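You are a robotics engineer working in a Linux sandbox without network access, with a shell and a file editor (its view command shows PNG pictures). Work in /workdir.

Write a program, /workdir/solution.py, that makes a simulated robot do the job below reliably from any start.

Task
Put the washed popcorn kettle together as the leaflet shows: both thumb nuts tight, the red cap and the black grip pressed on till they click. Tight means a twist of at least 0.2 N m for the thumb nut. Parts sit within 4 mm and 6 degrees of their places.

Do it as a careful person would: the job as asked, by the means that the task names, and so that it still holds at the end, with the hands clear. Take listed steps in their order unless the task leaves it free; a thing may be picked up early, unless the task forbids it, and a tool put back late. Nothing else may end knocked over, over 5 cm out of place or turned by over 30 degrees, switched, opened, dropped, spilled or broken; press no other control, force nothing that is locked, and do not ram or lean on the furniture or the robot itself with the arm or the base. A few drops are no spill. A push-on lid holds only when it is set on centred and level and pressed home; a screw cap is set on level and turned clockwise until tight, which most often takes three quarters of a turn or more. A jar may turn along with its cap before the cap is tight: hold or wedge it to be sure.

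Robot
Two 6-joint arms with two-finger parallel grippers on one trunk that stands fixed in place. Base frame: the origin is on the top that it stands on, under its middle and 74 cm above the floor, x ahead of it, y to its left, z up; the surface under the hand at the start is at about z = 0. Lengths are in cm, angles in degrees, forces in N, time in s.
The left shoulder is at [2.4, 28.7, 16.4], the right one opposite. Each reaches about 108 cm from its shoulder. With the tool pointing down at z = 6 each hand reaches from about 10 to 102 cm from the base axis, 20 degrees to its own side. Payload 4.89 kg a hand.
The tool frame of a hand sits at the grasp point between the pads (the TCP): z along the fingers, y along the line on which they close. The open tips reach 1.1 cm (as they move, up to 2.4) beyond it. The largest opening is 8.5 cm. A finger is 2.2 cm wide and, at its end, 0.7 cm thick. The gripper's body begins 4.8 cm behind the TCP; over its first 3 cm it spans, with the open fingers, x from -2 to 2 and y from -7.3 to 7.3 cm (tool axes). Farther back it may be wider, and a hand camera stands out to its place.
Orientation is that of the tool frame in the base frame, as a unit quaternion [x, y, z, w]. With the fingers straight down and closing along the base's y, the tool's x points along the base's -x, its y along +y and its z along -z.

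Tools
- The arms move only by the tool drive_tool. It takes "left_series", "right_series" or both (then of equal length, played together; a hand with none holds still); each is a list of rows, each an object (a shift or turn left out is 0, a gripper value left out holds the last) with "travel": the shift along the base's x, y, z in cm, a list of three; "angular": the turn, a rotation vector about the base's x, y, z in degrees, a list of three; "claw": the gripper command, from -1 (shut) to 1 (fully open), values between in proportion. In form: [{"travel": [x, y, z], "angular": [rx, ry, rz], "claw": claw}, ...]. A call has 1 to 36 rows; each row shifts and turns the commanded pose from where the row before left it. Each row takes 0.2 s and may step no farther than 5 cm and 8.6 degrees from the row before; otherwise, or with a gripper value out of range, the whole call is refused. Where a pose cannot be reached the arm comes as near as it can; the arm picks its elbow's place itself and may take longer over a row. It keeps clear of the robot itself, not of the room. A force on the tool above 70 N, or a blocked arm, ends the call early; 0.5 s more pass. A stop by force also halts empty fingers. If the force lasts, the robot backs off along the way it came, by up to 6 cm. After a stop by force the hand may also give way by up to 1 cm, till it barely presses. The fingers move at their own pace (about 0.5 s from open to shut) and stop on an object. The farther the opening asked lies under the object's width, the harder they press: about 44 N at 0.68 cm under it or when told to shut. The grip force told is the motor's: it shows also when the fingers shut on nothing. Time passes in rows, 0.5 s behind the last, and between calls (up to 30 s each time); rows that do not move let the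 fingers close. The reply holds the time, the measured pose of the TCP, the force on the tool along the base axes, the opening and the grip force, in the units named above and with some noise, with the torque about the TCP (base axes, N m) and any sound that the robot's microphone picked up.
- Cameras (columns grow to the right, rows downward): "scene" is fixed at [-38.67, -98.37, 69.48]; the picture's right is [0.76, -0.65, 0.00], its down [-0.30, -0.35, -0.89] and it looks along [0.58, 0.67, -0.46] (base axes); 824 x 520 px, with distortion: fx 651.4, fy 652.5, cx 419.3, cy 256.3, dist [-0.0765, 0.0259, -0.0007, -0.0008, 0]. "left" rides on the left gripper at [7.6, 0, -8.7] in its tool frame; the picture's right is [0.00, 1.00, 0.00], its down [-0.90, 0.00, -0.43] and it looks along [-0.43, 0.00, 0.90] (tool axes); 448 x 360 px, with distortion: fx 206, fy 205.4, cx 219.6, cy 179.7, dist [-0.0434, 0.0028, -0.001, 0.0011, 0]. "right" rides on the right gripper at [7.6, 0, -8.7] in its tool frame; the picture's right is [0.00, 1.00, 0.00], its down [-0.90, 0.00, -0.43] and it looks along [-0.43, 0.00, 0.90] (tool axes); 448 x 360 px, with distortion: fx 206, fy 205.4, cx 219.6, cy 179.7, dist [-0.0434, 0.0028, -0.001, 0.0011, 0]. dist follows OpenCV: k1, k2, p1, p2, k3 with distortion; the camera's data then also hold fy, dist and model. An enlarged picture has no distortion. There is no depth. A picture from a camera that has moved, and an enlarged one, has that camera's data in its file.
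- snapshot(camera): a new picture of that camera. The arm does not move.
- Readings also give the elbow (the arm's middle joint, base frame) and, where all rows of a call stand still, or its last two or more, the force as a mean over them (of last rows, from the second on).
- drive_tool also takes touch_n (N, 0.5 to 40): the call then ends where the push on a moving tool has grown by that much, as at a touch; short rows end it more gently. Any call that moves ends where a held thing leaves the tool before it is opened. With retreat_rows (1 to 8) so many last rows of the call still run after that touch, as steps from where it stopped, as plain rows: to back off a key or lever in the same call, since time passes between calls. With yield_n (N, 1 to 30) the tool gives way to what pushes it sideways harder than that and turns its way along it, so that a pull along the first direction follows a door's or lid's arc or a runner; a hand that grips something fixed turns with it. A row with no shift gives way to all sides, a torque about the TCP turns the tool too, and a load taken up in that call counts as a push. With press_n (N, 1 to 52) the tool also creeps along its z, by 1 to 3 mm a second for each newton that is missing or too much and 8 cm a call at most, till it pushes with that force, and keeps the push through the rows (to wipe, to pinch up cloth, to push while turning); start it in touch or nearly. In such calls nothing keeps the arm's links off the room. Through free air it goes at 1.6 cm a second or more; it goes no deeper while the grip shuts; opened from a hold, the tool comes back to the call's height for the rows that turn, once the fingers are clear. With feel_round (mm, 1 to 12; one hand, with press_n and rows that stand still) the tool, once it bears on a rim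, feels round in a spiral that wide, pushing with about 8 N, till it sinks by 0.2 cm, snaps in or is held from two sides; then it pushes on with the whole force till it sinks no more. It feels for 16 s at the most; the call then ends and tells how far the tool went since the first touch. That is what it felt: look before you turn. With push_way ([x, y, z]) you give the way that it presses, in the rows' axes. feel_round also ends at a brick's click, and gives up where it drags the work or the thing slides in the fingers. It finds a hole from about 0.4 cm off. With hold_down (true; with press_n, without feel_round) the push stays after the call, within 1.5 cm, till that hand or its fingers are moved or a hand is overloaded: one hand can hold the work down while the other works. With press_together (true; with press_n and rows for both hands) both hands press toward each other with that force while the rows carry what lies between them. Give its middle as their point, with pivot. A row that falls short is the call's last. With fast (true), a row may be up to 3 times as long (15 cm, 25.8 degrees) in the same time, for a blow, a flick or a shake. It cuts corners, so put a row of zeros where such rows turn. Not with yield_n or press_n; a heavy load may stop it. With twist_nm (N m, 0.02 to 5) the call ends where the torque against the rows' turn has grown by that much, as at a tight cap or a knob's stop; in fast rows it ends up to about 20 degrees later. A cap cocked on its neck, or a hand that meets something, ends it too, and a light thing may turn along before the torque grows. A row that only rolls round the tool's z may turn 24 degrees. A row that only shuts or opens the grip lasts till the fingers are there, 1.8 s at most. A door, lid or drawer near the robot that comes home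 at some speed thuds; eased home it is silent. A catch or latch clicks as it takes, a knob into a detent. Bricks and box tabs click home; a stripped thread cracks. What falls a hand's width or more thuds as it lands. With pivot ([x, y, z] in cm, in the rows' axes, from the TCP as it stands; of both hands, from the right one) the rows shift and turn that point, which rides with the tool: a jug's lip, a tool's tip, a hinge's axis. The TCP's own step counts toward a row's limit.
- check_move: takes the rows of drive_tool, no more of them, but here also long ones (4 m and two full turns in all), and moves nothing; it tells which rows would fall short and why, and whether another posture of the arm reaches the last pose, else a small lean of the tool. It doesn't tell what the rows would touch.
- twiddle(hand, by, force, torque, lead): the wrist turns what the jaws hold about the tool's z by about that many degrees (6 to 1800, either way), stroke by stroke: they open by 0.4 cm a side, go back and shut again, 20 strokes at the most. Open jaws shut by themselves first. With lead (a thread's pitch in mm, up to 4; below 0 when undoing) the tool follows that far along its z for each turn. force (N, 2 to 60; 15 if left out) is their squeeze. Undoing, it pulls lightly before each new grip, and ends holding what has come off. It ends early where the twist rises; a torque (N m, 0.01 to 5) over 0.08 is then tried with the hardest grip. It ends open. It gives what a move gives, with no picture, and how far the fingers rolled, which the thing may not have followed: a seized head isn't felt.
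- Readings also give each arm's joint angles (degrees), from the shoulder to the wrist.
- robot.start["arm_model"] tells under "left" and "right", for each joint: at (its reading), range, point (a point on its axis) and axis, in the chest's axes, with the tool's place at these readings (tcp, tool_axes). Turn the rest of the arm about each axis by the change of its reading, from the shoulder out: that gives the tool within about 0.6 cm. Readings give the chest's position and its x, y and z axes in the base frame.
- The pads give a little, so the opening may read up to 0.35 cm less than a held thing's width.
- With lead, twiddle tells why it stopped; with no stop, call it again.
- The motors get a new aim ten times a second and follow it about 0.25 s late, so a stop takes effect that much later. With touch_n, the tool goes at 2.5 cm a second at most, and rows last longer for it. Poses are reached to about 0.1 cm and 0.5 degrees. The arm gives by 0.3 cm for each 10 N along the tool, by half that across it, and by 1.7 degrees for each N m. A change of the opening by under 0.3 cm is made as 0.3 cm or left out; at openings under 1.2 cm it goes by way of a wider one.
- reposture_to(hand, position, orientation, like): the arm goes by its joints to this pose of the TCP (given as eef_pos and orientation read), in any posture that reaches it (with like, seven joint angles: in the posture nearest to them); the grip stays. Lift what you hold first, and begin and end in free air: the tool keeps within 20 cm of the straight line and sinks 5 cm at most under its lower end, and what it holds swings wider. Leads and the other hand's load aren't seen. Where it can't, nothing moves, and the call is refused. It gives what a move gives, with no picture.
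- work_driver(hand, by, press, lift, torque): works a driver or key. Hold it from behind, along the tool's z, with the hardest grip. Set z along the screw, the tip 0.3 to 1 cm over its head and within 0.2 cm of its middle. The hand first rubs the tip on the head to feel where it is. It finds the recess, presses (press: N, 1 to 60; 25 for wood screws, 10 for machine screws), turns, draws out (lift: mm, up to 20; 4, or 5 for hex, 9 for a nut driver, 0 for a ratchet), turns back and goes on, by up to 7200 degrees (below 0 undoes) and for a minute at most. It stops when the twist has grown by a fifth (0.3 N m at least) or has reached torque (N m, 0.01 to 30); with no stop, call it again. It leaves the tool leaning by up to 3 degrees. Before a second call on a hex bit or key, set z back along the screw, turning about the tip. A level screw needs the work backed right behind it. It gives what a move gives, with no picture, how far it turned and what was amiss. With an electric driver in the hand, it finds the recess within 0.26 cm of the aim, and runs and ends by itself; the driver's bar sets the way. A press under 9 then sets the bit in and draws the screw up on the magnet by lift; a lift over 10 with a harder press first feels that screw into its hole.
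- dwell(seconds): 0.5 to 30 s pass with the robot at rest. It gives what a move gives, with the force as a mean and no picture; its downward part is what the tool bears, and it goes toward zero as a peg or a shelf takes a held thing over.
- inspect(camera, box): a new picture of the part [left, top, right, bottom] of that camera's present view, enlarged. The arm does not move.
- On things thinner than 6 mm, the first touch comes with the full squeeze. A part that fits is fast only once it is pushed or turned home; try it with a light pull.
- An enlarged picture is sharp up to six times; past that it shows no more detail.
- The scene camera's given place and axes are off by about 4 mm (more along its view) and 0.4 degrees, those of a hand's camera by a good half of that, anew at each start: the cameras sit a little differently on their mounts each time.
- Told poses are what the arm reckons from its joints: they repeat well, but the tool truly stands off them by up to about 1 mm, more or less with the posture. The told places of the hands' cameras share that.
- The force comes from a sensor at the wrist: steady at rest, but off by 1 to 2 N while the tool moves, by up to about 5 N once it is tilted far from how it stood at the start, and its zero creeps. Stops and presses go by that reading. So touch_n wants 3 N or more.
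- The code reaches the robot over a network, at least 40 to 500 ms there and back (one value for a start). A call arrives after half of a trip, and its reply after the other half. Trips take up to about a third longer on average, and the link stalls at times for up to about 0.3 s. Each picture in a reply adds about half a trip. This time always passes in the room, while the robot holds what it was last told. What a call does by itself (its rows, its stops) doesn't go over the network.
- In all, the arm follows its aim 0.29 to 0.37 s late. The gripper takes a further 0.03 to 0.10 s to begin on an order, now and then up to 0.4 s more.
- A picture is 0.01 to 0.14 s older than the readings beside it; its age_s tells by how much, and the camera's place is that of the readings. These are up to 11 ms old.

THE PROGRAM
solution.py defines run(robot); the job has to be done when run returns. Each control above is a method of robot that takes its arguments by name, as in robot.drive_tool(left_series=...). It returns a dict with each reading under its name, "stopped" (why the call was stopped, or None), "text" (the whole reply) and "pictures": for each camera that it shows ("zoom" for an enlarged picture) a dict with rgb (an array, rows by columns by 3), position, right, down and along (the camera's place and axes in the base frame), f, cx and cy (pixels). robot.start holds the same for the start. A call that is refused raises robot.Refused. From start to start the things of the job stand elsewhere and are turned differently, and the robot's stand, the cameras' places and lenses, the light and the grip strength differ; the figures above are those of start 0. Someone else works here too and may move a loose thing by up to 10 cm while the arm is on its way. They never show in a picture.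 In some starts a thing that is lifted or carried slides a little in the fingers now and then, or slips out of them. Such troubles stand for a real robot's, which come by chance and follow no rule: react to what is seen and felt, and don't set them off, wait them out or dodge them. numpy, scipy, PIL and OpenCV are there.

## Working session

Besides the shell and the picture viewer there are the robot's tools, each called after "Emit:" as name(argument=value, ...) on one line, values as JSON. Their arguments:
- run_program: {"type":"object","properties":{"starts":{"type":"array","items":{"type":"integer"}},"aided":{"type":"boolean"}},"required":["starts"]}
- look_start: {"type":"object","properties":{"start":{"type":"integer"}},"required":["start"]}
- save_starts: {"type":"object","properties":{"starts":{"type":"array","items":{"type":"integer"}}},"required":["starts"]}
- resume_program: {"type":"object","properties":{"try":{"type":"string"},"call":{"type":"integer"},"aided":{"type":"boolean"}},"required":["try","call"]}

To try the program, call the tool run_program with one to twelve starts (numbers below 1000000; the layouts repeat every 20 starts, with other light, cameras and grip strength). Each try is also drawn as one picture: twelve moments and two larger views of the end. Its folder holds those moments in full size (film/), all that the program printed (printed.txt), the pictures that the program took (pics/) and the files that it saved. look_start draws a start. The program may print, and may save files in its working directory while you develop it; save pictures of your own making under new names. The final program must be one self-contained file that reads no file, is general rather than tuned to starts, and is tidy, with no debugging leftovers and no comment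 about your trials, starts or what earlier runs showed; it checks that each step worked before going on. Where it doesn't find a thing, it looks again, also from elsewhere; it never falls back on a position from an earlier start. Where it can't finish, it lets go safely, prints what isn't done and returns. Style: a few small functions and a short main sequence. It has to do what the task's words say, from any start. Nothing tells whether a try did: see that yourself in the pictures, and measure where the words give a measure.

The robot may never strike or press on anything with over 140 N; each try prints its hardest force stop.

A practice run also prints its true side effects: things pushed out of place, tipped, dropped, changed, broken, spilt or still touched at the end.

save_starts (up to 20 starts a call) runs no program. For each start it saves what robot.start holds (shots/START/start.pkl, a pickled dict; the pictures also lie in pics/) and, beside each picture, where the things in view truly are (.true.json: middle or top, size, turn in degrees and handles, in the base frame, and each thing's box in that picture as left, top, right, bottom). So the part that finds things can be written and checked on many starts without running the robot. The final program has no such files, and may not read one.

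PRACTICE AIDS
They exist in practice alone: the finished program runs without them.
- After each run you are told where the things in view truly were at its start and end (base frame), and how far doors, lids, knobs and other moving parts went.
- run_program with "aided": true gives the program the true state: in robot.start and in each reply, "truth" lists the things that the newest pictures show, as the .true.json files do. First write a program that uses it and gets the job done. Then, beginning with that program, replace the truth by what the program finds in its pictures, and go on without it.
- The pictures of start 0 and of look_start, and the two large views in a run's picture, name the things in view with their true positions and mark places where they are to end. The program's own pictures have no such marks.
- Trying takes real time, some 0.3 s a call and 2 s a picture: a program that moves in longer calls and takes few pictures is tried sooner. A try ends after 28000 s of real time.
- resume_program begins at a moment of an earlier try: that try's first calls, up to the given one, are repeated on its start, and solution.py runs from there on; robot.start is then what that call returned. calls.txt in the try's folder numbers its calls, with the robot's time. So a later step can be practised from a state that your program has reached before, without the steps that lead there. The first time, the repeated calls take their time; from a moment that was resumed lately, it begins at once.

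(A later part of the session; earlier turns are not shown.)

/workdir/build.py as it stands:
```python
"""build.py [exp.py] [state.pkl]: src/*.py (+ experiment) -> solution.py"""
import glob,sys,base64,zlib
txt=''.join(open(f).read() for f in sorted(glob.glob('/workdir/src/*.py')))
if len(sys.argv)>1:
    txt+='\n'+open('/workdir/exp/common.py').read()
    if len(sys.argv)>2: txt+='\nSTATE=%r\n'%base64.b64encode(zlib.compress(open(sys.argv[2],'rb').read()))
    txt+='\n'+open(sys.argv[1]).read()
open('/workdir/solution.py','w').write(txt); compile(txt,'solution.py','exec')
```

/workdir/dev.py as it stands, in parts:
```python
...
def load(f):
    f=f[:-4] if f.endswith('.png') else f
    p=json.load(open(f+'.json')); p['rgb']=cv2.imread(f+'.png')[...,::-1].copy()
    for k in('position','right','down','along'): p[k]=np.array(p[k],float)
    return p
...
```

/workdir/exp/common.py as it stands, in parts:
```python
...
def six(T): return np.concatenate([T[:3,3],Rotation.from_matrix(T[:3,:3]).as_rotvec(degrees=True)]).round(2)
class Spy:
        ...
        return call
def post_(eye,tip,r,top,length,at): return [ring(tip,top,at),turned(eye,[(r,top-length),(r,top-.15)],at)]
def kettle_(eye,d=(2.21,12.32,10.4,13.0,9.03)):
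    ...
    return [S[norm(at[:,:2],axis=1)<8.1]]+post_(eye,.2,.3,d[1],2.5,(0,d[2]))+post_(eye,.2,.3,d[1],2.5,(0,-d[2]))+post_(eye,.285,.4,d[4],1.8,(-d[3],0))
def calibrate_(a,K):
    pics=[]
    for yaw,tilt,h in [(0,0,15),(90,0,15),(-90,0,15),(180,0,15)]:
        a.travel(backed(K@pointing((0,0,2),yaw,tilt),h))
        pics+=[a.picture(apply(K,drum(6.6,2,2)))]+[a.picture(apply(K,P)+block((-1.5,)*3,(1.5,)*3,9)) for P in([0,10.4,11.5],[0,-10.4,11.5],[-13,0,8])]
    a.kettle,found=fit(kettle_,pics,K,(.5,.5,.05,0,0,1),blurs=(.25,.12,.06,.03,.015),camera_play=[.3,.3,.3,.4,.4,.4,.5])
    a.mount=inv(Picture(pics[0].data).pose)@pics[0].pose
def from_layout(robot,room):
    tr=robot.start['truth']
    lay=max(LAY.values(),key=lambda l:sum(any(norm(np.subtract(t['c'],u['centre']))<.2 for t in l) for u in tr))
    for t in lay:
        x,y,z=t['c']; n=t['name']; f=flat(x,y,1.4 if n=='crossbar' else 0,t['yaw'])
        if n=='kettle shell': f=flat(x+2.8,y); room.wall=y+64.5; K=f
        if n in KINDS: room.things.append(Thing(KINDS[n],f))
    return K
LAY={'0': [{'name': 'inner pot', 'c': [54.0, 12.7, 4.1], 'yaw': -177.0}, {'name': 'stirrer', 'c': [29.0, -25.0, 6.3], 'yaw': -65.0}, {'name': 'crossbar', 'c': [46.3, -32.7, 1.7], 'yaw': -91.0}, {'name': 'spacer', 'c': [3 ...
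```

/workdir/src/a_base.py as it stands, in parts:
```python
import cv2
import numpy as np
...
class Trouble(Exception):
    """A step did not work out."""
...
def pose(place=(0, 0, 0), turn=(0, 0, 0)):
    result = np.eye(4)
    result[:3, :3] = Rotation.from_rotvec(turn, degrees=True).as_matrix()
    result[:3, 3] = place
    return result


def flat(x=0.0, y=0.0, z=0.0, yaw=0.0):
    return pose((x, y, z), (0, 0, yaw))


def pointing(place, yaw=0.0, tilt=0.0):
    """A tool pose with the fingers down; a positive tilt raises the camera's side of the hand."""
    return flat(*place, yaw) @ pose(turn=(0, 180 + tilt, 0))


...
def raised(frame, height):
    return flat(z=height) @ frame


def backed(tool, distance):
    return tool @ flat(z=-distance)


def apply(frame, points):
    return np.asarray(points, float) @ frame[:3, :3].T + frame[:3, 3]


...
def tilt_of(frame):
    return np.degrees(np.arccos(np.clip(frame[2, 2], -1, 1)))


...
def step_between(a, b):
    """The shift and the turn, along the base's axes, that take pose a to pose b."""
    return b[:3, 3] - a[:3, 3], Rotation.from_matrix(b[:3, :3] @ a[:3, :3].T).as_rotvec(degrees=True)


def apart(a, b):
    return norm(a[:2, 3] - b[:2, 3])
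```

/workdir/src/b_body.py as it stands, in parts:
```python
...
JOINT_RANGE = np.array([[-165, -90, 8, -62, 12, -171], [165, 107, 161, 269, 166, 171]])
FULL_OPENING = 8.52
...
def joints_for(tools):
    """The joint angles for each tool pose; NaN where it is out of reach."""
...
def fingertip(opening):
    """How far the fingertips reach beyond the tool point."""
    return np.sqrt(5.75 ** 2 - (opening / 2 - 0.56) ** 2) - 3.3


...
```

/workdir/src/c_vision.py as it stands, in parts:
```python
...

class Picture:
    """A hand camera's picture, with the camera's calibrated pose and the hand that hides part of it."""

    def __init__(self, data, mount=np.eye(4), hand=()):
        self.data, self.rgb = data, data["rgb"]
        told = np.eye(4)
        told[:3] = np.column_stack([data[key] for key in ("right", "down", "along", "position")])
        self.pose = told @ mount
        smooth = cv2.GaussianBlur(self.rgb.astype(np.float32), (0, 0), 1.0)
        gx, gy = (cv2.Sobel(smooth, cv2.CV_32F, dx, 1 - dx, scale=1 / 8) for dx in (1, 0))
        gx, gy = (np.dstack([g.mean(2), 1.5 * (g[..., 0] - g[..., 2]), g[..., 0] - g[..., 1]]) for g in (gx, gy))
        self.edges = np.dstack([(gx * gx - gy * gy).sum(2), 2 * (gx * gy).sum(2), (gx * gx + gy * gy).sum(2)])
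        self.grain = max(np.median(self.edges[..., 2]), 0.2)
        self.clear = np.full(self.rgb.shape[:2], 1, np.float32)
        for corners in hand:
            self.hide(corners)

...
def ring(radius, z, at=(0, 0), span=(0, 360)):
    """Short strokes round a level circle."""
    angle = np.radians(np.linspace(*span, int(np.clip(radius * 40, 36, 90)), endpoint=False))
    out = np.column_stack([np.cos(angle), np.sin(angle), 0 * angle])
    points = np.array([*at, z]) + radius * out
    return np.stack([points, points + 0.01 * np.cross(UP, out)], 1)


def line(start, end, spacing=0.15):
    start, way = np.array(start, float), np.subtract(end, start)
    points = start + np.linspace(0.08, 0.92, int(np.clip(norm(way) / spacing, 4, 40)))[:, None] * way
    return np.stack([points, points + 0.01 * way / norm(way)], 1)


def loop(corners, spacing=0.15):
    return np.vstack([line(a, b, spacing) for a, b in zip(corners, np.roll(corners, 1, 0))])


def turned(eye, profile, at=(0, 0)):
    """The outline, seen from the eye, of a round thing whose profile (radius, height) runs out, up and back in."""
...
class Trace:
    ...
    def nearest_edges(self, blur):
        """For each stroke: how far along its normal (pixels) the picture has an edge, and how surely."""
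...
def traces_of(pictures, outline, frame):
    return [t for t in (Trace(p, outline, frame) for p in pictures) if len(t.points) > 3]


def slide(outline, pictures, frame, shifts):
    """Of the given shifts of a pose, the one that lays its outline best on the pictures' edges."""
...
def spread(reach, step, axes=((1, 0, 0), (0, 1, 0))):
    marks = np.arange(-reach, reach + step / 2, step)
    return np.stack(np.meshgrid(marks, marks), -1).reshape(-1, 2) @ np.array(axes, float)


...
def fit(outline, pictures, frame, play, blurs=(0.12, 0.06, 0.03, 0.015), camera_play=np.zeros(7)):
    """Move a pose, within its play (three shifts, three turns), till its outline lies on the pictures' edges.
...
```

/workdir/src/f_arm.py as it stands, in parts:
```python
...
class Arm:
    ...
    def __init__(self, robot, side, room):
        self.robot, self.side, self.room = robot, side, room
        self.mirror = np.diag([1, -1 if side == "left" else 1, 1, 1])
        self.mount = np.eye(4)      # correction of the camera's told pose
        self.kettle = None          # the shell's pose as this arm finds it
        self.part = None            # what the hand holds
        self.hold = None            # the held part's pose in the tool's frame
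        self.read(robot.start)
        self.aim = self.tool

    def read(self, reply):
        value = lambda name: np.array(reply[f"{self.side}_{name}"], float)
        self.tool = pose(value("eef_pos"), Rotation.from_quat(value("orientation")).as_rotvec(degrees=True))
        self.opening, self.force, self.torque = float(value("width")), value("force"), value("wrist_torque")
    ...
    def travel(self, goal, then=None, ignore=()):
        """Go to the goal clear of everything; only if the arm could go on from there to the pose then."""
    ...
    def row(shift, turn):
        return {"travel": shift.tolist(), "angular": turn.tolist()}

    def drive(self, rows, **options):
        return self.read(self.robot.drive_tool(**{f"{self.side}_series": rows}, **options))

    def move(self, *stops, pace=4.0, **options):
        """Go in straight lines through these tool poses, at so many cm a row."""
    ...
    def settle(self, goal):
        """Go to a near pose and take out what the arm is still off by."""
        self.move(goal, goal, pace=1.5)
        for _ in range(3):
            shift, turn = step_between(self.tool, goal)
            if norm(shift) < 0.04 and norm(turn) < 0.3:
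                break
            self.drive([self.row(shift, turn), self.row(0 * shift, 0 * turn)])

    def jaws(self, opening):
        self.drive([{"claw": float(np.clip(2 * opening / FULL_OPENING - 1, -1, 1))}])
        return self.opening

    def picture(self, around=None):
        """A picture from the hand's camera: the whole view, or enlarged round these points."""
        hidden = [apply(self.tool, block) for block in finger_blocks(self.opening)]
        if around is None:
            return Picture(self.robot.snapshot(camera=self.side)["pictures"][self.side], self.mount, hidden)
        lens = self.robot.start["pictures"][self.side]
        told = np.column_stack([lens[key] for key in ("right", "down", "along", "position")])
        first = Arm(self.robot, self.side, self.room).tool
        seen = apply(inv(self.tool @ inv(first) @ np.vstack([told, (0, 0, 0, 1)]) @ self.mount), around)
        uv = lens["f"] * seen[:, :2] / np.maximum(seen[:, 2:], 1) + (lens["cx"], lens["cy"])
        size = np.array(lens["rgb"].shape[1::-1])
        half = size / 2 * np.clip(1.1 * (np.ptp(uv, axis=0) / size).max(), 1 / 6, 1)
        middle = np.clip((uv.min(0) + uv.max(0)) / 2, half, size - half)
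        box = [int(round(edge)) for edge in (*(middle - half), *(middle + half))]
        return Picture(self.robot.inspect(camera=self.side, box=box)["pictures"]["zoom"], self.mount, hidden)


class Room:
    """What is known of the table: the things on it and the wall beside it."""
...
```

View /tmp/a.png

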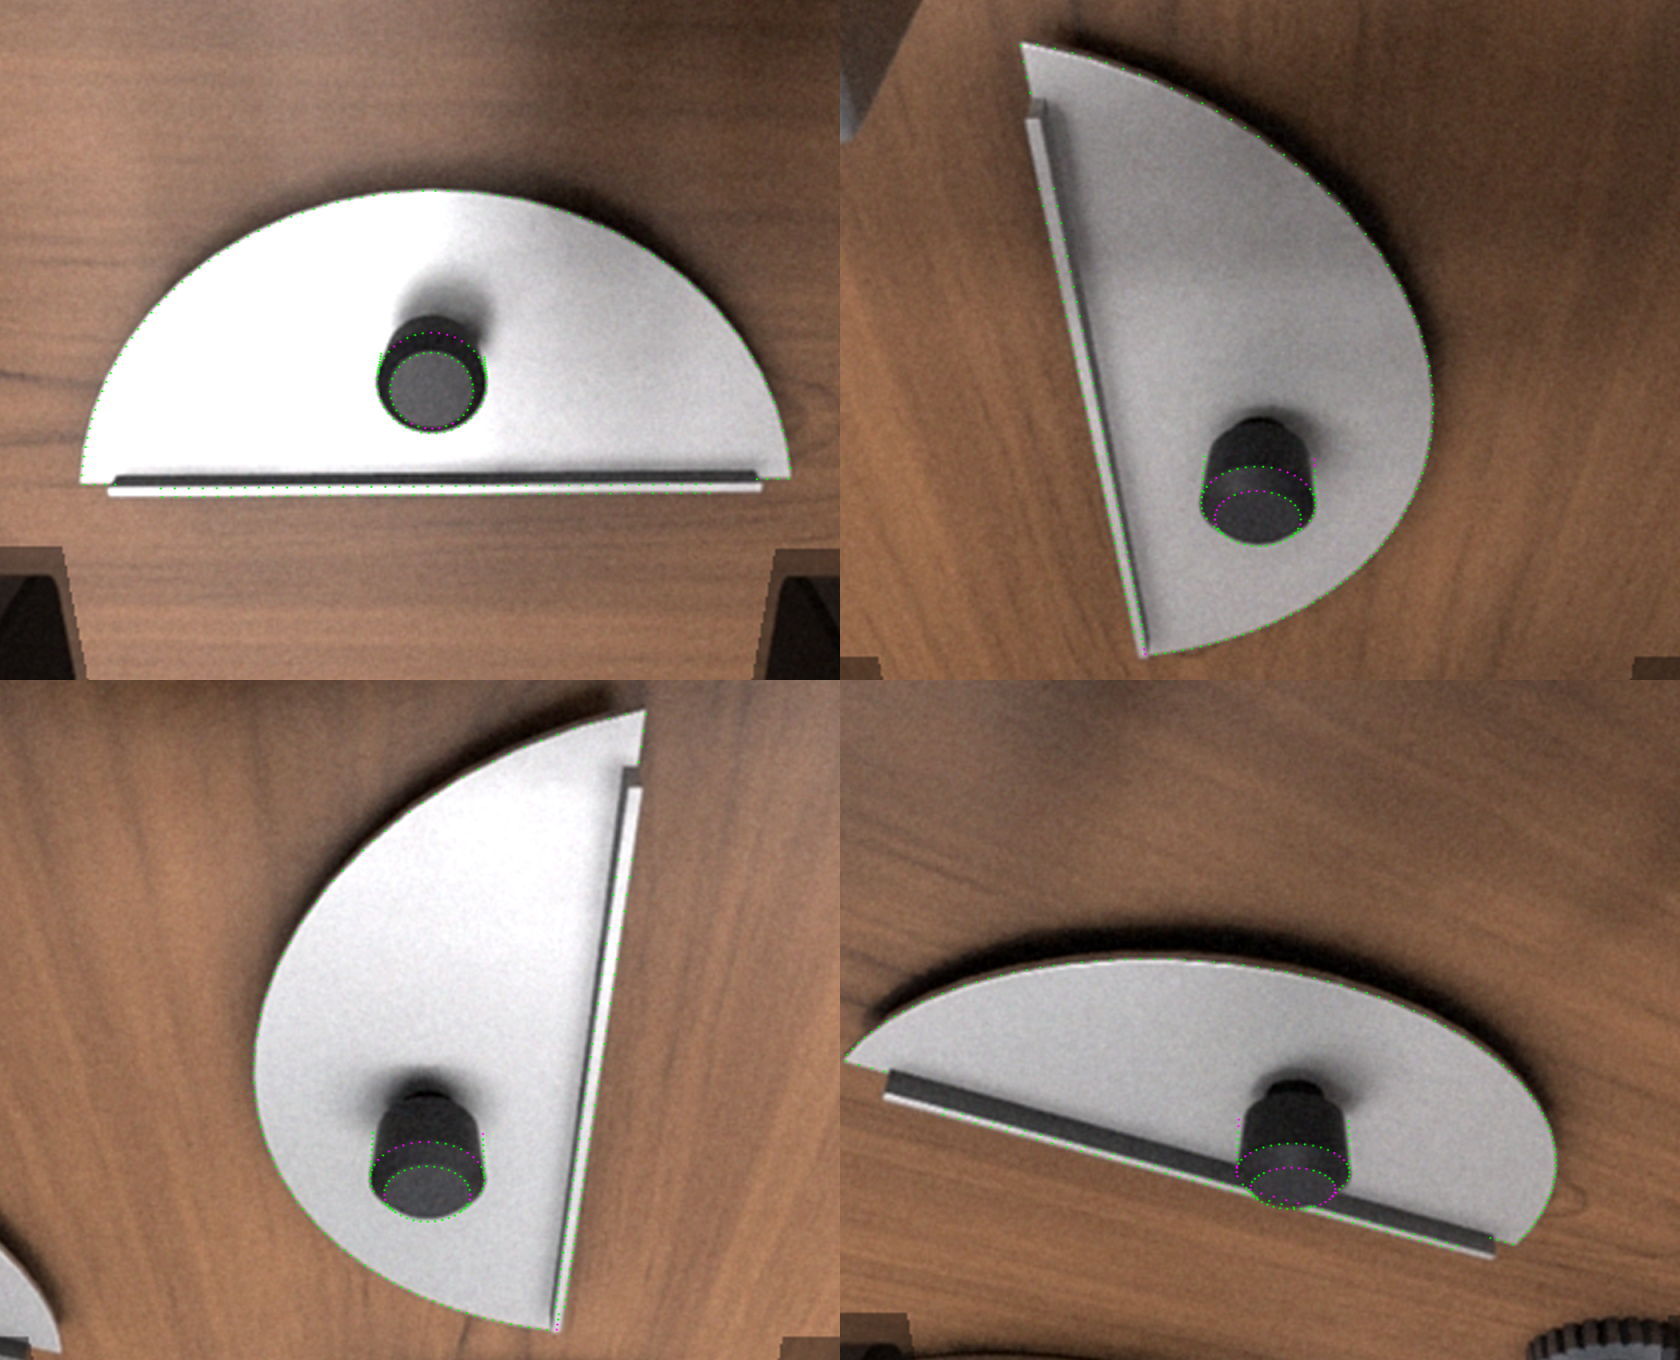

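```bash
cd /workdir
cat > src/d_parts.py <<'E'


# ---------------------------------------------------------------- the parts (frames: on the axis, at the foot, z up)

def drum(radius, low, high, at=(0, 0)):
    """Points on an upright cylinder's wall."""
    return np.vstack([ring(radius, z, at)[::1 if radius > 3 else 3, 0] for z in np.linspace(low, high, int(high - low) + 2)])


def block(low, high, step=0.8):
    return np.stack(np.meshgrid(*[np.linspace(a, b, int((b - a) / step) + 2) for a, b in zip(low, high)]), -1).reshape(-1, 3)


def oblong(x, y, z):
    return [(x, y, z), (x, -y, z), (-x, -y, z), (-x, y, z)]


def post(eye, radius, top, length, at=(0, 0)):
    return np.vstack([ring(radius - 0.11, top, at), turned(eye, [(radius, top - length), (radius, top - 0.15)], at)])


def within_wall(strokes, eye, radius, rim):
    """Those strokes in a vessel that the eye sees over its rim."""
    points = strokes[:, 0]
    return strokes[norm((points + (eye - points) * ((rim - points[:, 2:]) / (eye[2] - points[:, 2:])))[:, :2], axis=1) < radius]


def shell_outline(eye):
    floor = np.vstack([ring(radius + side, 2.21) for radius in (2.35, 4.35, 6.35) for side in (-0.125, 0.125)])
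    return [within_wall(floor, eye, 8.1, 7), post(eye, 0.4, PEG_TOP, 1.8, PEG), *[post(eye, 0.3, STUD_TOP, 2.5, at) for at in STUDS]]


def pot_outline(eye):
    return [ring(8.0, 8.2), ring(7.7, 8.2), within_wall(post(eye, 0.4, 2.6, 1.8), eye, 7.6, 8.2)]


def stirrer_outline(eye):
    arms = [pose((0, 0, 0.33), (0, 0, yaw)) @ pose(turn=(0, 90, 0)) for yaw in (0, 90, 180, 270)]
    return [turned(eye, [(0.4, 3.6), (0.4, 9.7)]), turned(eye, [(0.9, 0.7), (0.9, 3.0), (0.4, 3.2)]),
            *[apply(arm, turned(apply(inv(arm), eye), [(0.17, 1.2), (0.17, 6.8)])) for arm in arms]]


def bar_outline(eye):
    return [loop(oblong(1.5, 11.8, 0.5)), ring(0.47, 0.5), *[ring(0.36, 0.5, at) for at in STUDS]]


def lid_outline(eye):
    return [ring(8.2, 0.85, span=(-77, 78)), *[line((x, -7.9, 1.45), (x, 7.9, 1.45)) for x in (1.62, 1.84)],
            turned(eye, [(1.0, 1.6), (1.08, 2.65), (0.8, 3), (0, 3)], KNOB)]


def gear_outline(eye):
    teeth = [apply(flat(yaw=15 * tooth + yaw), (radius, 0, 0.92))
             for tooth in range(24) for radius, yaw in ((2.24, 0), (2.61, 3.5), (2.61, 11.5))]
    return [loop(teeth, 1)[::2], turned(eye, [(1.1, 0.92), (1.1, 1.6), (0, 1.6)]), loop(oblong(0.3, 0.3, 1.6), 0.03)]


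def lathed(*profile):
    return lambda eye: [turned(eye, profile)]


def grasps(width, low, yaws=range(0, 360, 15), tilts=(0, 15, 30, 45), at=(0, 0), depth=0.0):
    """Tool poses in a part's frame, with the pads on either side of an upright axis and down to the height low."""
    result = []
    for tilt in sorted({*tilts, *np.negative(tilts)}):
        lean = np.sin(np.radians(tilt))
        aside = 0 if depth else 0.8 * lean
        height = low + (depth * np.cos(np.radians(tilt)) if depth else (1.1 - abs(aside)) * abs(lean))
        result += [pointing((*at, height), yaw, tilt) @ flat(aside, 0, depth - fingertip(width)) for yaw in yaws]
    return np.array(result)


@dataclass(eq=False)
class Kind:
    name: str
    outline: object         # strokes as seen from an eye in the part's frame
    cloud: np.ndarray       # points of its surface, for keeping clear of it
    width: float = 0.0      # between the pads
    grasps: np.ndarray = None
    period: float = 15.0    # it fits its place again after this turn


@dataclass(eq=False)
class Thing:
    kind: Kind
    pose: np.ndarray


STUDS, STUD_TOP, PEG, PEG_TOP, KNOB = ((0, 10.4), (0, -10.4)), 12.32, (-13.0, 0), 9.03, (4.8, 0)
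STAND = np.vstack([drum(6, 0, 7.5, (-3, 0)), drum(4, 7, 11, (-3, 0)), block((-13, -5, 10), (8.5, 5, 14.5), 1.5),
                   apply(pose((-1, 0, 12), (0, -15, 0)), drum(3.5, 0, 86)[::7])])
SHELL = Kind("shell", shell_outline, np.vstack([
    drum(8.8, 0, 7), block((-14.3, -1.2, 5.7), (-8.5, 1.2, 6.5)), drum(0.4, 6.5, PEG_TOP, PEG),
    *[block((-1.2, y - 1.7, 6.5), (1.2, y + 1.7, 9)) for y in (-10, 10)], *[drum(0.3, 9, STUD_TOP, at) for at in STUDS]]))
LEAFLET = Kind("leaflet", None, np.vstack([apply(pose((-9.65, 0, 0), (0, 25, 0)), block((0, -21, 0), (0, 21, 29.2), 1.2)),
                                           block((-9, -21, 0), (9.6, 21, 0), 3)]))
REST = Kind("wooden rest", None, np.vstack([block((-3.5, y - 0.5, 0), (3.5, y + 0.5, 1.4)) for y in (-7, 7)]))
POT = Kind("inner pot", pot_outline, drum(8, 0, 8.2), 0.3,
           np.array([flat(yaw=yaw) @ grasp for yaw in range(0, 360, 15) for grasp in grasps(0.3, 6, (90, -90), (0,), (7.85, 0), 1)]))
STIRRER = Kind("stirrer", stirrer_outline, np.vstack([drum(0.4, 0, 12.5), block((-6.8, 0, 0.3), (6.8, 0, 0.3)), block((0, -6.8, 0.3), (0, 6.8, 0.3))]),
               0.8, grasps(0.8, 7.6, depth=1.2))
SPACER = Kind("spacer", lathed((0.35, 0), (0.9, 0), (0.9, 1.57), (0.35, 1.57)), drum(0.9, 0, 1.6), 1.8, grasps(1.8, 0.25))
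BAR = Kind("crossbar", bar_outline, block((-1.5, -11.8, 0), (1.5, 11.8, 0.5)), 3.0, grasps(3, -0.5, (90, -90), (0, 20), depth=0.75), 180)
NUT = Kind("thumb nut", lathed((0, 0.6), (1.29, 0.6), (1.29, 1.5), (0.34, 1.5)), drum(1.3, 0, 1.5), 2.6, grasps(2.6, 0.4))
LID = Kind("half lid", lid_outline, np.vstack([ring(8.2, 0.7, span=(-78, 80))[::2, 0], block((1.7, -7.9, 0.6), (1.7, 7.9, 1.4)), drum(1.1, 1, 3, KNOB)]),
           2.15, grasps(2.15, 1.5, at=KNOB), 360)
BUSH = Kind("shaft bush", lathed((0.46, 0), (0.89, 0), (0.89, 1.36), (0.46, 1.36)), drum(0.9, 0, 1.4), 1.8, grasps(1.8, 0.25))
GEAR = Kind("drive gear", gear_outline, np.vstack([drum(2.6, 0, 0.9), drum(1.1, 1, 1.6)]), 5.1, grasps(5.1, 0.1), 90)
GRIP = Kind("black grip", lathed((0.45, 0), (1.06, 0), (1.09, 2.35), (1.38, 5), (1.28, 6.6), (0.78, 7), (0, 7)),
            drum(1.3, 0, 7), 2.75, grasps(2.75, 4.7, (0, 180), (30, 40, 50, 60), depth=0.45))
CAP = Kind("red cap", lathed((0.4, 0), (1, 0), (1, 1.51), (0.8, 1.7), (0, 1.7)), drum(1, 0, 1.7), 2.0, grasps(2, 0.3))
E
sed -i 's/^import cv2/from dataclasses import dataclass\n\nimport cv2/' src/a_base.py
cat > src/g_hands.py <<'E'


# ---------------------------------------------------------------- looking closely, taking and putting down

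def margin_round(thing, margin):
    points = apply(thing.pose, thing.kind.cloud)
    return np.vstack([points + shift for shift in margin * np.vstack([np.eye(3), -np.eye(3)])])


def look_closely(arm, thing, reach=1.0, play=(0.3, 0.3, 0, 0, 0, 3)):
    """Correct a thing's pose from an enlarged picture; tells what share of its outline was seen."""
    pictures = [arm.picture(margin_round(thing, reach + 0.3))]
    rough = slide(thing.kind.outline, pictures, thing.pose, spread(reach, 0.06))
    thing.pose, found = fit(thing.kind.outline, pictures, rough, play)
    return found


def open_for(kind):
    return min(kind.width + 2.2, FULL_OPENING)


def placings(arm, kind, hold, place, rise, ignore):
    """The poses that a part may take at its place, best first, with how crowded the hand would be there."""
    options = np.array([place @ flat(yaw=yaw) for yaw in np.arange(0, 360, kind.period)])
    tools, obstacles = options @ inv(hold), arm.room.obstacles(ignore)
    crowding = np.max([arm.crowding(t, kind.width + 1, obstacles) for t in (tools, raised(tools, rise), backed(tools, 3))], 0)
    order = np.argsort(crowding + awkwardness(arm, tools))
    return options[order], crowding[order]


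def awkwardness(arm, tools):
    """A small cost that prefers upright tools and joints far from their limits."""
    joints = np.nan_to_num(joints_for(arm.mirror @ tools @ arm.mirror))
    off_middle = np.abs(joints - JOINT_RANGE.mean(0)) / np.ptp(JOINT_RANGE, axis=0) * 2
    return np.arccos(np.clip(-tools[:, 2, 2], -1, 1)) * 0.6 + 0.1 * (off_middle ** 4).sum(1) + 0.001 * np.abs(joints[:, 0])


def grasp_options(room, thing):
    """The arms and grasps that can take a thing where it lies, best first."""
    options, obstacles = [], room.obstacles([thing])
    tools = thing.pose @ thing.kind.grasps
    for arm in room.arms:
        crowding = np.max([arm.crowding(backed(tools, back), open_for(thing.kind), obstacles) for back in (0, 3.5, 7)], 0)
        options += [(cost, arm, grasp) for cost, crowded, grasp in zip(crowding + awkwardness(arm, tools), crowding, thing.kind.grasps) if crowded < 0.9]
    return [option[1:] for option in sorted(options, key=lambda option: option[0])]
E
python3 - <<'E'
s=open('/workdir/exp/common.py').read()
i=s.index('def post_'); j=s.index('LAY=')
s=s[:i]+'''def calibrate_(a,K):
    pics=[]
    for yaw,tilt,h in [(0,0,15),(90,0,15),(-90,0,15),(180,0,15)]:
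        a.travel(backed(K@pointing((0,0,2),yaw,tilt),h))
        pics+=[a.picture(apply(K,drum(6.6,2,2)))]+[a.picture(apply(K,P)+block((-1.5,)*3,(1.5,)*3,9)) for P in([0,10.4,11.5],[0,-10.4,11.5],[-13,0,8])]
    a.kettle,found=fit(shell_outline,pics,K,(.5,.5,.05,0,0,1),blurs=(.25,.12,.06,.03,.015),camera_play=[.3,.3,.3,.4,.4,.4,.5])
    a.mount=inv(Picture(pics[0].data).pose)@pics[0].pose
NAMES={'kettle shell':SHELL,'kettle leaflet':LEAFLET,'wooden rest':REST,'inner pot':POT,'stirrer':STIRRER,'spacer':SPACER,'crossbar':BAR,'thumb nut':NUT,'half lid':LID,'shaft bush':BUSH,'drive gear':GEAR,'handle grip':GRIP,'shaft cap':CAP}
def frame_of(n,c,yaw):
    x,y,z=c; f=flat(x,y,0,yaw)
    if n=='kettle shell': return flat(x+2.8,y)
    if n in('kettle leaflet','wooden rest'): return f@flat(yaw=90)
    if n=='crossbar': return f@flat(0,0,1.4,90)
    if n=='half lid': return f@flat(0,4.9,0,-90)
    if n=='handle grip': return f@pose((3.5,0,1.08),(0,-86.4,0))
    return f
def from_layout(robot,room):
    tr=robot.start['truth']
    lay=max(LAY.values(),key=lambda l:sum(any(norm(np.subtract(t['c'],u['centre']))<.2 for t in l) for u in tr))
    for t in lay:
        n=t['name']
        if n in NAMES: room.things.append(Thing(NAMES[n],frame_of(n,t['c'],t['yaw'])))
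        if n=='kettle shell': K=room.things[-1].pose; room.wall=K[1,3]+64.5
    return K
def save(room,name):
    pickle.dump(dict(n=room.arms[0].robot.n,wall=room.wall,things=[(t.kind.name,t.pose,{k:v for k,v in vars(t).items() if k not in('kind','pose')}) for t in room.things],
      arms=[dict(mount=a.mount,kettle=a.kettle,aim=a.aim,hold=a.hold,lens=a.lens,lens_mount=a.lens_mount,part=room.things.index(a.part) if a.part else None) for a in room.arms]),open('state_%s.pkl'%name,'wb'))
    print('== saved',name,'at call',room.arms[0].robot.n)
def restore(robot):
    S=pickle.loads(zlib.decompress(base64.b64decode(STATE))); robot.n=S['n']
    start=dict(robot.start); start['pictures']={s:dict(S['arms'][i]['lens']) for i,s in enumerate(('right','left'))}; robot.start=start
    room=Room(robot); room.wall=S['wall']; K={k.name:k for k in NAMES.values()}
    for n,p,more in S['things']: room.things.append(Thing(K[n],p)); vars(room.things[-1]).update(more)
    for a,d in zip(room.arms,S['arms']): vars(a).update(d); a.part=None if d['part'] is None else room.things[d['part']]
    return room
def shot(pic,outline,frame,name):
    im=np.clip(pic.rgb[...,::-1]*1.2*(0.7+0.3*pic.clear[...,None]),0,255).astype(np.uint8).copy()
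    for t in traces_of([pic],outline,frame) if outline else []:
        wh,w=t.nearest_edges(max(1.2,.015*t.scale))
        for uv,s in zip(t.uv,w): cv2.circle(im,tuple(int(x) for x in np.round(uv*8)),6,(0,255,0) if s>.3 else (255,0,255),-1,cv2.LINE_AA,3)
    cv2.imwrite('v_%s.png'%name,im)
def scene(robot,P,name,z=5):
    p=SCENE; v=np.array([p['right'],p['down'],p['along']])@(np.array(P)-p['position'])
    u=np.clip(p['cx']+p['f']*v[0]/v[2],412/z,824-412/z); w=np.clip(p['cy']+p['f']*v[1]/v[2],260/z,520-260/z)
    cv2.imwrite('v_%s.png'%name,robot.inspect(camera='scene',box=[int(u-412/z),int(w-260/z),int(u+412/z),int(w+260/z)])['pictures']['zoom']['rgb'][...,::-1])
'''+s[j:]
open('/workdir/exp/common.py','w').write(s)
s=open('/workdir/src/f_arm.py').read()
s=s.replace('''        self.aim = self.tool

    def read''','''        self.aim = self.tool
        self.lens = robot.start["pictures"][side]
        self.lens_mount = inv(self.tool) @ told_pose(self.lens)

    def read''')
i=s.index('        lens = self.robot.start'); j=s.index('        uv = lens')
s=s[:i]+'        lens, seen = self.lens, apply(inv(self.tool @ self.lens_mount @ self.mount), around)\n'+s[j:]
s=s.replace('''            shift, turn = step_between(self.tool, goal)
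            if norm(shift) < 0.04 and norm(turn) < 0.3:
                break
            self.drive([self.row(shift, turn), self.row(0 * shift, 0 * turn)])''','''            shift, turn = step_between(self.tool, goal)
            if norm(shift) < 0.05 and norm(turn) < 0.6:
                break
            self.drive([self.row(shift, turn * (norm(turn) > 0.6)), {}])''')
open('/workdir/src/f_arm.py','w').write(s)
s=open('/workdir/src/c_vision.py').read()
s=s.replace('''        told = np.eye(4)
        told[:3] = np.column_stack([data[key] for key in ("right", "down", "along", "position")])
        self.pose = told @ mount
''','''        self.pose = told_pose(data) @ mount
''').replace('class Picture:','''def told_pose(camera):
    return np.vstack([np.column_stack([camera[key] for key in ("right", "down", "along", "position")]), (0, 0, 0, 1)])


class Picture:''')
open('/workdir/src/c_vision.py','w').write(s)
E
cat > /tmp/t.py <<'E'
exec(open('/workdir/devv.py').read()); exec(open('/workdir/exp/common.py').read())
class Fake: pass
for s in range(20):
    r=Fake(); r.start=pickle.load(open(f'shots/{s}/start.pkl','rb')); room=Room(r); R,L=room.arms
    R.tool=R.aim=pointing((38,-62,46),0); L.tool=L.aim=pointing((42,36,46),-20)
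    for t in LAY[str(s)]:
        n=t['name']
        if n in NAMES: room.things.append(Thing(NAMES[n],frame_of(n,t['c'],t['yaw'])))
        if n=='kettle shell': K=room.things[-1].pose; room.wall=K[1,3]+64.5
    o=[]; t0=time.time()
    for k in(POT,STIRRER,SPACER,BAR,NUT,LID,BUSH,GEAR,GRIP,CAP):
        for t in [t for t in room.things if t.kind is k]:
            op=grasp_options(room,t)
            if op: a,g=op[0]; o.append('%s:%s%d/%d'%(k.name.split()[-1][:4],a.side[0],180-tilt_of(t.pose@g)+.5,len(op)))
            else: o.append('%s:NONE%s'%(k.name.split()[-1][:4],t.pose[:2,3].round()))
            room.things.remove(t)
    print(s,*o,'%.1fs'%(time.time()-t0))
E
python3 /tmp/t.py
```

```text
0 pot:l0/92 stir:r0/189 spac:r0/139 spac:r0/151 cros:r0/10 nut:r15/75 nut:r45/9 lid:r15/84 lid:l0/265 bush:r0/183 gear:l0/138 grip:NONE[18.  8.] cap:r15/90 1.8s
1 pot:l0/91 stir:r0/153 spac:l15/133 spac:r15/82 cros:r0/10 nut:r0/143 nut:r30/21 lid:l30/34 lid:r0/214 bush:r0/159 gear:l0/143 grip:NONE[24. 33.] cap:r30/31 1.7s
2 pot:l0/76 stir:r0/131 spac:l15/64 spac:r0/225 cros:r0/12 nut:l15/87 nut:l15/120 lid:l0/240 lid:l0/171 bush:r15/50 gear:r15/62 grip:l46/3 cap:l0/162 1.7s
3 pot:l0/77 stir:l0/225 spac:r15/55 spac:l30/78 cros:r0/12 nut:r0/249 nut:l15/91 lid:l15/95 lid:l0/257 bush:r30/41 gear:r15/49 grip:l26/2 cap:l0/161 1.8s
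4 pot:l0/90 stir:r15/56 spac:l0/70 spac:r0/153 cros:r0/10 nut:l30/39 nut:r15/85 lid:l30/29 lid:l0/267 bush:r0/124 gear:l0/204 grip:l26/6 cap:l0/163 1.8s
5 pot:l0/73 stir:r15/51 spac:r0/140 spac:r15/56 cros:r0/10 nut:r15/65 nut:r0/133 lid:l30/20 lid:r0/223 bush:r0/125 gear:l0/238 grip:NONE[23. 38.] cap:r0/119 1.6s
6 pot:l0/87 stir:r0/98 spac:r0/160 spac:r0/122 cros:r0/10 nut:r0/242 nut:r15/82 lid:l0/288 lid:r15/38 bush:r30/28 gear:r0/195 grip:l36/7 cap:r0/145 1.7s
7 pot:l0/73 stir:r0/220 spac:l0/179 spac:r30/27 cros:r0/10 nut:r0/242 nut:r15/75 lid:l15/39 lid:r0/211 bush:r0/162 gear:r0/208 grip:r26/11 cap:l0/214 2.0s
8 pot:l0/67 stir:r15/65 spac:l15/91 spac:r0/148 cros:r0/12 nut:r15/66 nut:l0/187 lid:l15/88 lid:r0/209 bush:r0/210 gear:r15/66 grip:l26/7 cap:r0/196 1.9s
9 pot:l0/70 stir:r0/207 spac:r0/160 spac:r0/185 cros:r0/12 nut:r30/37 nut:l15/104 lid:l15/71 lid:r0/229 bush:r0/203 gear:l0/174 grip:NONE[39. 51.] cap:r15/122 1.7s
10 pot:l0/92 stir:r0/158 spac:r15/67 spac:r30/16 cros:r0/10 nut:r0/108 nut:r0/147 lid:r0/80 lid:r0/258 bush:r0/145 gear:r0/122 grip:l26/6 cap:r30/18 1.7s
11 pot:l0/67 stir:r0/207 spac:r0/168 spac:r15/73 cros:r0/12 nut:r15/42 nut:r0/210 lid:l0/99 lid:l0/242 bush:r0/173 gear:l0/140 grip:l36/7 cap:r15/131 1.9s
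12 pot:l0/78 stir:r0/167 spac:l0/88 spac:r0/232 cros:r0/12 nut:r15/127 nut:r0/138 lid:l30/34 lid:l0/253 bush:r0/229 gear:r15/60 grip:r26/5 cap:r15/50 1.9s
13 pot:l0/91 stir:r0/151 spac:r0/141 spac:l15/84 cros:r0/10 nut:r0/163 nut:r0/136 lid:l30/54 lid:l0/276 bush:r45/7 gear:l0/229 grip:NONE[24. 23.] cap:r15/40 1.5s
14 pot:l0/88 stir:r0/115 spac:r15/101 spac:r30/35 cros:r0/10 nut:r0/126 nut:l0/120 lid:l30/22 lid:r0/199 bush:r15/67 gear:r0/179 grip:r26/8 cap:r0/148 1.5s
15 pot:l0/74 stir:r0/203 spac:r0/153 spac:l45/30 cros:r0/12 nut:r30/24 nut:l0/169 lid:r0/132 lid:l15/43 bush:r0/208 gear:l0/176 grip:NONE[27. 51.] cap:l15/127 1.6s
16 pot:l0/64 stir:r0/242 spac:l15/83 spac:r0/198 cros:r0/12 nut:r0/153 nut:r0/142 lid:l0/107 lid:l0/229 bush:r0/182 gear:r0/80 grip:l26/11 cap:l0/161 1.6s
17 pot:l0/64 stir:l0/227 spac:r0/243 spac:r0/188 cros:r0/12 nut:r15/80 nut:r30/14 lid:l15/89 lid:r0/212 bush:r45/14 gear:r15/41 grip:NONE[37. 49.] cap:l0/163 1.7s
18 pot:l0/84 stir:r0/166 spac:r0/242 spac:r0/209 cros:r0/12 nut:r0/166 nut:r15/63 lid:l15/65 lid:r0/224 bush:r0/188 gear:r15/34 grip:NONE[48. 47.] cap:r30/22 1.6s
19 pot:l0/92 stir:r0/159 spac:l15/108 spac:l0/152 cros:r0/10 nut:r0/151 nut:r0/163 lid:l0/159 lid:l0/267 bush:r15/66 gear:r15/37 grip:l26/2 cap:r30/32 1.5s
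```

```bash
cd /workdir && sed -i 's/(0, 180), (30, 40, 50, 60), depth=0.45/(0, 180), range(30, 140, 15), depth=0.45/' src/d_parts.py && cat >> exp/common.py <<'E'
PARK={'right':pointing((38,-62,46),0),'left':pointing((42,36,46),-20)}
def st(a,tag): print('  ',tag,six(a.tool)[:3],'w',a.opening,'g',a.reply[a.side+'_grip_force'],'F',a.force,'T',a.torque,'stop:',a.reply['stopped'])
def choose_(room,t,place,rise,upright=False,side=None):
    for a,g in grasp_options(room,t):
        if upright and g[2,2]>-.999 or side and a.side!=side: continue
        if placings(a,t.kind,inv(g),place(a),rise,[t])[1][0]<.8: return a,g
    raise Trouble('no grasp')
def take_(room,t,place,rise,tag,upright=False,side=None):
    a,g=choose_(room,t,place,rise,upright,side); k=t.kind
    for o in room.arms:
        if o is not a and apart(o.tool,PARK[o.side])>1: o.travel(PARK[o.side])
    a.jaws(open_for(k)); a.travel(backed(t.pose@g,7),then=t.pose@g)
    p0=t.pose; f=look_closely(a,t); print(tag,a.side,'tilt',round(180-tilt_of(t.pose@g)),'found',round(f,2),six(inv(p0)@t.pose))
    if f<.4:
        a.picture(); n=[n for n in NAMES if NAMES[n] is k][0]; u=min([u for u in a.robot.truth if u['name']==n],key=lambda u:norm(u['centre'][:2]-t.pose[:2,3])); t.pose=frame_of(n,u['centre'],u['yaw']); print('MOVED',u)
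        return take_(room,t,place,rise,tag,upright,side)
    a.move(backed(t.pose@g,7)); a.move(t.pose@g,touch_n=8); st(a,'down'); a.settle(t.pose@g)
    a.jaws(0); st(a,'shut')
    p=a.picture(margin_round(t,.3)); p1,f=fit(k.outline,[p],t.pose,(.2,.2,0,0,0,3)); shot(p,k.outline,p1,tag+'_a'); print('   gripped',round(f,2),six(inv(t.pose)@p1))
    a.part,a.hold=t,inv(a.tool)@p1; a.move(backed(a.aim,5),pace=1.5); st(a,'lifted'); held_(a,tag+'_b')
    return a
def held_(a,tag):
    t=a.part; t.pose=a.tool@a.hold; p=a.picture(margin_round(t,.3)); p1,f=fit(t.kind.outline,[p],t.pose,(.2,.2,.2,2,2,3)); shot(p,t.kind.outline,p1,tag)
    print('   held',round(f,2),six(inv(t.pose)@p1),'hold',six(a.hold)); return p1
def bring_(a,place,rise,tag):
    t=a.part; P=placings(a,t.kind,a.hold,place,rise,[t])[0][0]; T=P@inv(a.hold)
    a.travel(raised(T,rise+2)); a.settle(raised(T,rise)); held_(a,tag+'_c'); st(a,'above'); return T
def lower_(a,T,beyond=.5,touch=5):
    a.move(raised(T,-beyond),pace=.3,touch_n=touch); st(a,'lowered'); print('   off by',a.tool[:3,3]-T[:3,3],a.reply['text'][:0])
def release_(a,rise=6):
    t=a.part; t.pose=a.tool@a.hold; a.jaws(t.kind.width+1); a.part=None; a.move(backed(a.aim,rise),pace=1.5)
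def truth_(a,*names):
    a.robot.snapshot(camera='scene'); T=list(a.robot.truth); a.picture(); T+=[u for u in a.robot.truth if u not in T]
    for u in T:
        if u['name'] in names: print('   TRUTH',u['name'],u['centre'],u['yaw'],u['tilt'],u['foot_top_z'])
def of(room,k): return [t for t in room.things if t.kind is k]
E
cat > exp/e3.py <<'E'
def run(robot):
    global SCENE
    SCENE=robot.start['pictures']['scene']
    robot=Spy(robot); room=Room(robot); K=from_layout(robot,room); R,L=room.arms
    for a in room.arms: a.move(raised(a.tool,42-a.tool[2,3]))
    for a in room.arms: a.travel(PARK[a.side])
    for a in room.arms: calibrate_(a,K); a.travel(PARK[a.side]); print(six(a.kettle))
    save(room,'cal')
    t=of(room,POT)[0]; pl=lambda a:a.kettle@flat(z=2.2); a=take_(room,t,pl,11,'pot'); T=bring_(a,pl(a),11,'pot'); lower_(a,T); release_(a); truth_(a,'inner pot','kettle shell'); save(room,'pot')
    t=of(room,STIRRER)[0]; pl=lambda a:a.kettle@flat(z=2.6); a=take_(room,t,pl,9,'stir'); T=bring_(a,pl(a),9,'stir'); lower_(a,T); release_(a); truth_(a,'inner pot','stirrer'); save(room,'stir')
    for i,(t,at) in enumerate(zip(of(room,SPACER),STUDS)):
        pl=lambda a:a.kettle@flat(*at,9); a=take_(room,t,pl,4,'sp%d'%i); T=bring_(a,pl(a),4,'sp%d'%i); lower_(a,T); release_(a); truth_(a,'spacer'); save(room,'sp%d'%i)
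    t=of(room,BAR)[0]; pl=lambda a:a.kettle@flat(z=10.6); a=take_(room,t,pl,5.5,'bar'); T=bring_(a,pl(a),5.5,'bar'); lower_(a,T); release_(a); truth_(a,'crossbar','stirrer'); save(room,'bar')
E
python3 build.py exp/e3.py
```

```text
(no output)
```

Emit:
run_program(starts=[56], aided=true)

```text
start 56: the program crashed; ended at 221 s after 119 calls; force stops 0; side effects: pk spacer0 is still touched; picture: runs/016_start56/film.png
truly, at the start (base frame, cm): inner pot middle [50.9, 29.6, 4.1], turned -98.0 degrees; stirrer middle [31.1, -22.8, 6.3], turned 64.0 degrees; crossbar middle [45.5, -24.0, 1.7], turned -90.0 degrees; spacer middle [6.9, -22.7, 0.8], turned -30.0 degrees; half lid middle [9.4, 15.3, 1.5], turned 35.0 degrees; spacer middle [42.6, -39.6, 0.8], turned 40.0 degrees; half lid middle [32.3, 26.3, 1.5], turned -84.0 degrees; shaft bush middle [36.4, -41.4, 0.7], turned 170.0 degrees; drive gear middle [22.7, 44.7, 0.8], turned -16.0 degrees; thumb nut middle [50.6, -42.3, 0.8], turned 136.0 degrees; thumb nut middle [49.7, -49.5, 0.8], turned 130.0 degrees; shaft cap middle [10.4, -14.5, 0.9], turned 4.0 degrees; handle grip middle [32.3, 40.7, 1.3], turned 165.0 degrees; kettle leaflet middle [64.2, -25.0, 13.3], turned -88.0 degrees; wooden rest middle [45.5, -24.0, 0.7], turned -90.0 degrees; kettle shell middle [32.2, 3.0, 6.2], turned -90.0 degrees
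truly, at the end (base frame, cm): inner pot middle [35.0, 3.0, 6.3], turned -105.0 degrees; stirrer middle [35.0, 3.0, 8.8], turned 91.0 degrees; crossbar middle [45.5, -24.0, 1.7], turned -90.0 degrees; spacer middle [7.2, -21.4, 5.6], turned -31.0 degrees; half lid middle [9.4, 15.3, 1.5], turned 35.0 degrees; spacer middle [42.6, -39.6, 0.8], turned 40.0 degrees; half lid middle [32.3, 26.3, 1.5], turned -84.0 degrees; shaft bush middle [36.4, -41.4, 0.7], turned 170.0 degrees; thumb nut middle [50.6, -42.3, 0.8], turned 136.0 degrees; thumb nut middle [49.7, -49.5, 0.8], turned 130.0 degrees; shaft cap middle [10.4, -14.5, 0.9], turned 4.0 degrees; handle grip middle [32.3, 40.7, 1.3], turned 165.0 degrees; kettle shell middle [32.2, 3.0, 6.2], turned -90.0 degrees; wooden rest middle [45.5, -24.0, 0.7], turned -90.0 degrees
0.81 g 37.3 F [ 0.5 -1.4 -0.5] T [-0.04  0.04  0.01] stop: stopped in row 31 (left hand): the force on the tool changed by as much as was asked; the commanded pose now lies on the row's line, as far along as the tool got
   off by [0.04 0.   0.27] 
   TRUTH inner pot [35.0, 3.0, 6.3] -105.0 0 [2.2, 10.4]
   TRUTH stirrer [35.0, 3.0, 8.8] 91.0 0 [2.5, 15.0]
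== saved stir at call 107
sp0 left tilt 15 found 0.92 [-0.03 -0.06  0.    0.    0.   -0.  ]
   down [  6.88 -22.22   2.92] w 4.0 g 0.0 F [0.5 0.3 0.2] T [-0.07  0.1   0.03] stop: None
   shut [  6.95 -22.35   2.92] w 1.71 g 37.4 F [0.2 0.3 0.1] T [-0.08  0.05  0.04] stop: None
   gripped 0.8 [ 0.04 -0.02  0.    0.    0.   -0.  ]
   lifted [  7.35 -21.08   7.76] w 1.71 g 37.7 F [ 0.1  0.4 -0.6] T [-0.1   0.04  0.01] stop: None
   held 0.86 [-0.01 -0.19 -0.09 -1.21 -0.54 -0.  ] hold [   0.34    0.03    2.93 -101.86 -133.16   13.36]
Traceback (most recent call last):
  File "solution.py", line 740, in run
    pl=lambda a:a.kettle@flat(*at,9); a=take_(room,t,pl,4,'sp%d'%i); T=bring_(a,pl(a),4,'sp%d'%i); lower_(a,T); release_(a); truth_(a,'spacer'); save(room,'sp%d'%i)
                                                                       ~~~~~~^^^^^^^^^^^^^^^^^^^^
  File "solution.py", line 717, in bring_
    t=a.part; P=placings(a,t.kind,a.hold,place,rise,[t])[0][0]; T=P@inv(a.hold)
                ~~~~~~~~^^^^^^^^^^^^^^^^^^^^^^^^^^^^^^^^
  File "solution.py", line 612, in placings
    crowding = np.max([arm.crowding(t, kind.width + 1, obstacles) for t in (tools, raised(tools, rise), backed(tools, 3))], 0)
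                       ~~~~~~~~~~~~^^^^^^^^^^^^^^^^^^^^^^^^^^^^^^
  File "solution.py", line 492, in crowding
    gaps, need = self.gaps(tools, opening, obstacles)
                 ~~~~~~~~~^^^^^^^^^^^^^^^^^^^^^^^^^^^
  File "solution.py", line 475, in gaps
    (upper, fore, wrist, hand), need = self.balls(np.array(tools), opening)
                                       ~~~~~~~~~~^^^^^^^^^^^^^^^^^^^^^^^^^^
  File "solution.py", line 469, in balls
    hand = np.vstack([hand, [(*point, 0.1, 0.3) for point in apply(self.hold, cloud[::len(cloud) // 40])]])
                                                                              ~~~~~^^^^^^^^^^^^^^^^^^^^
ValueError: slice step cannot be zero
```

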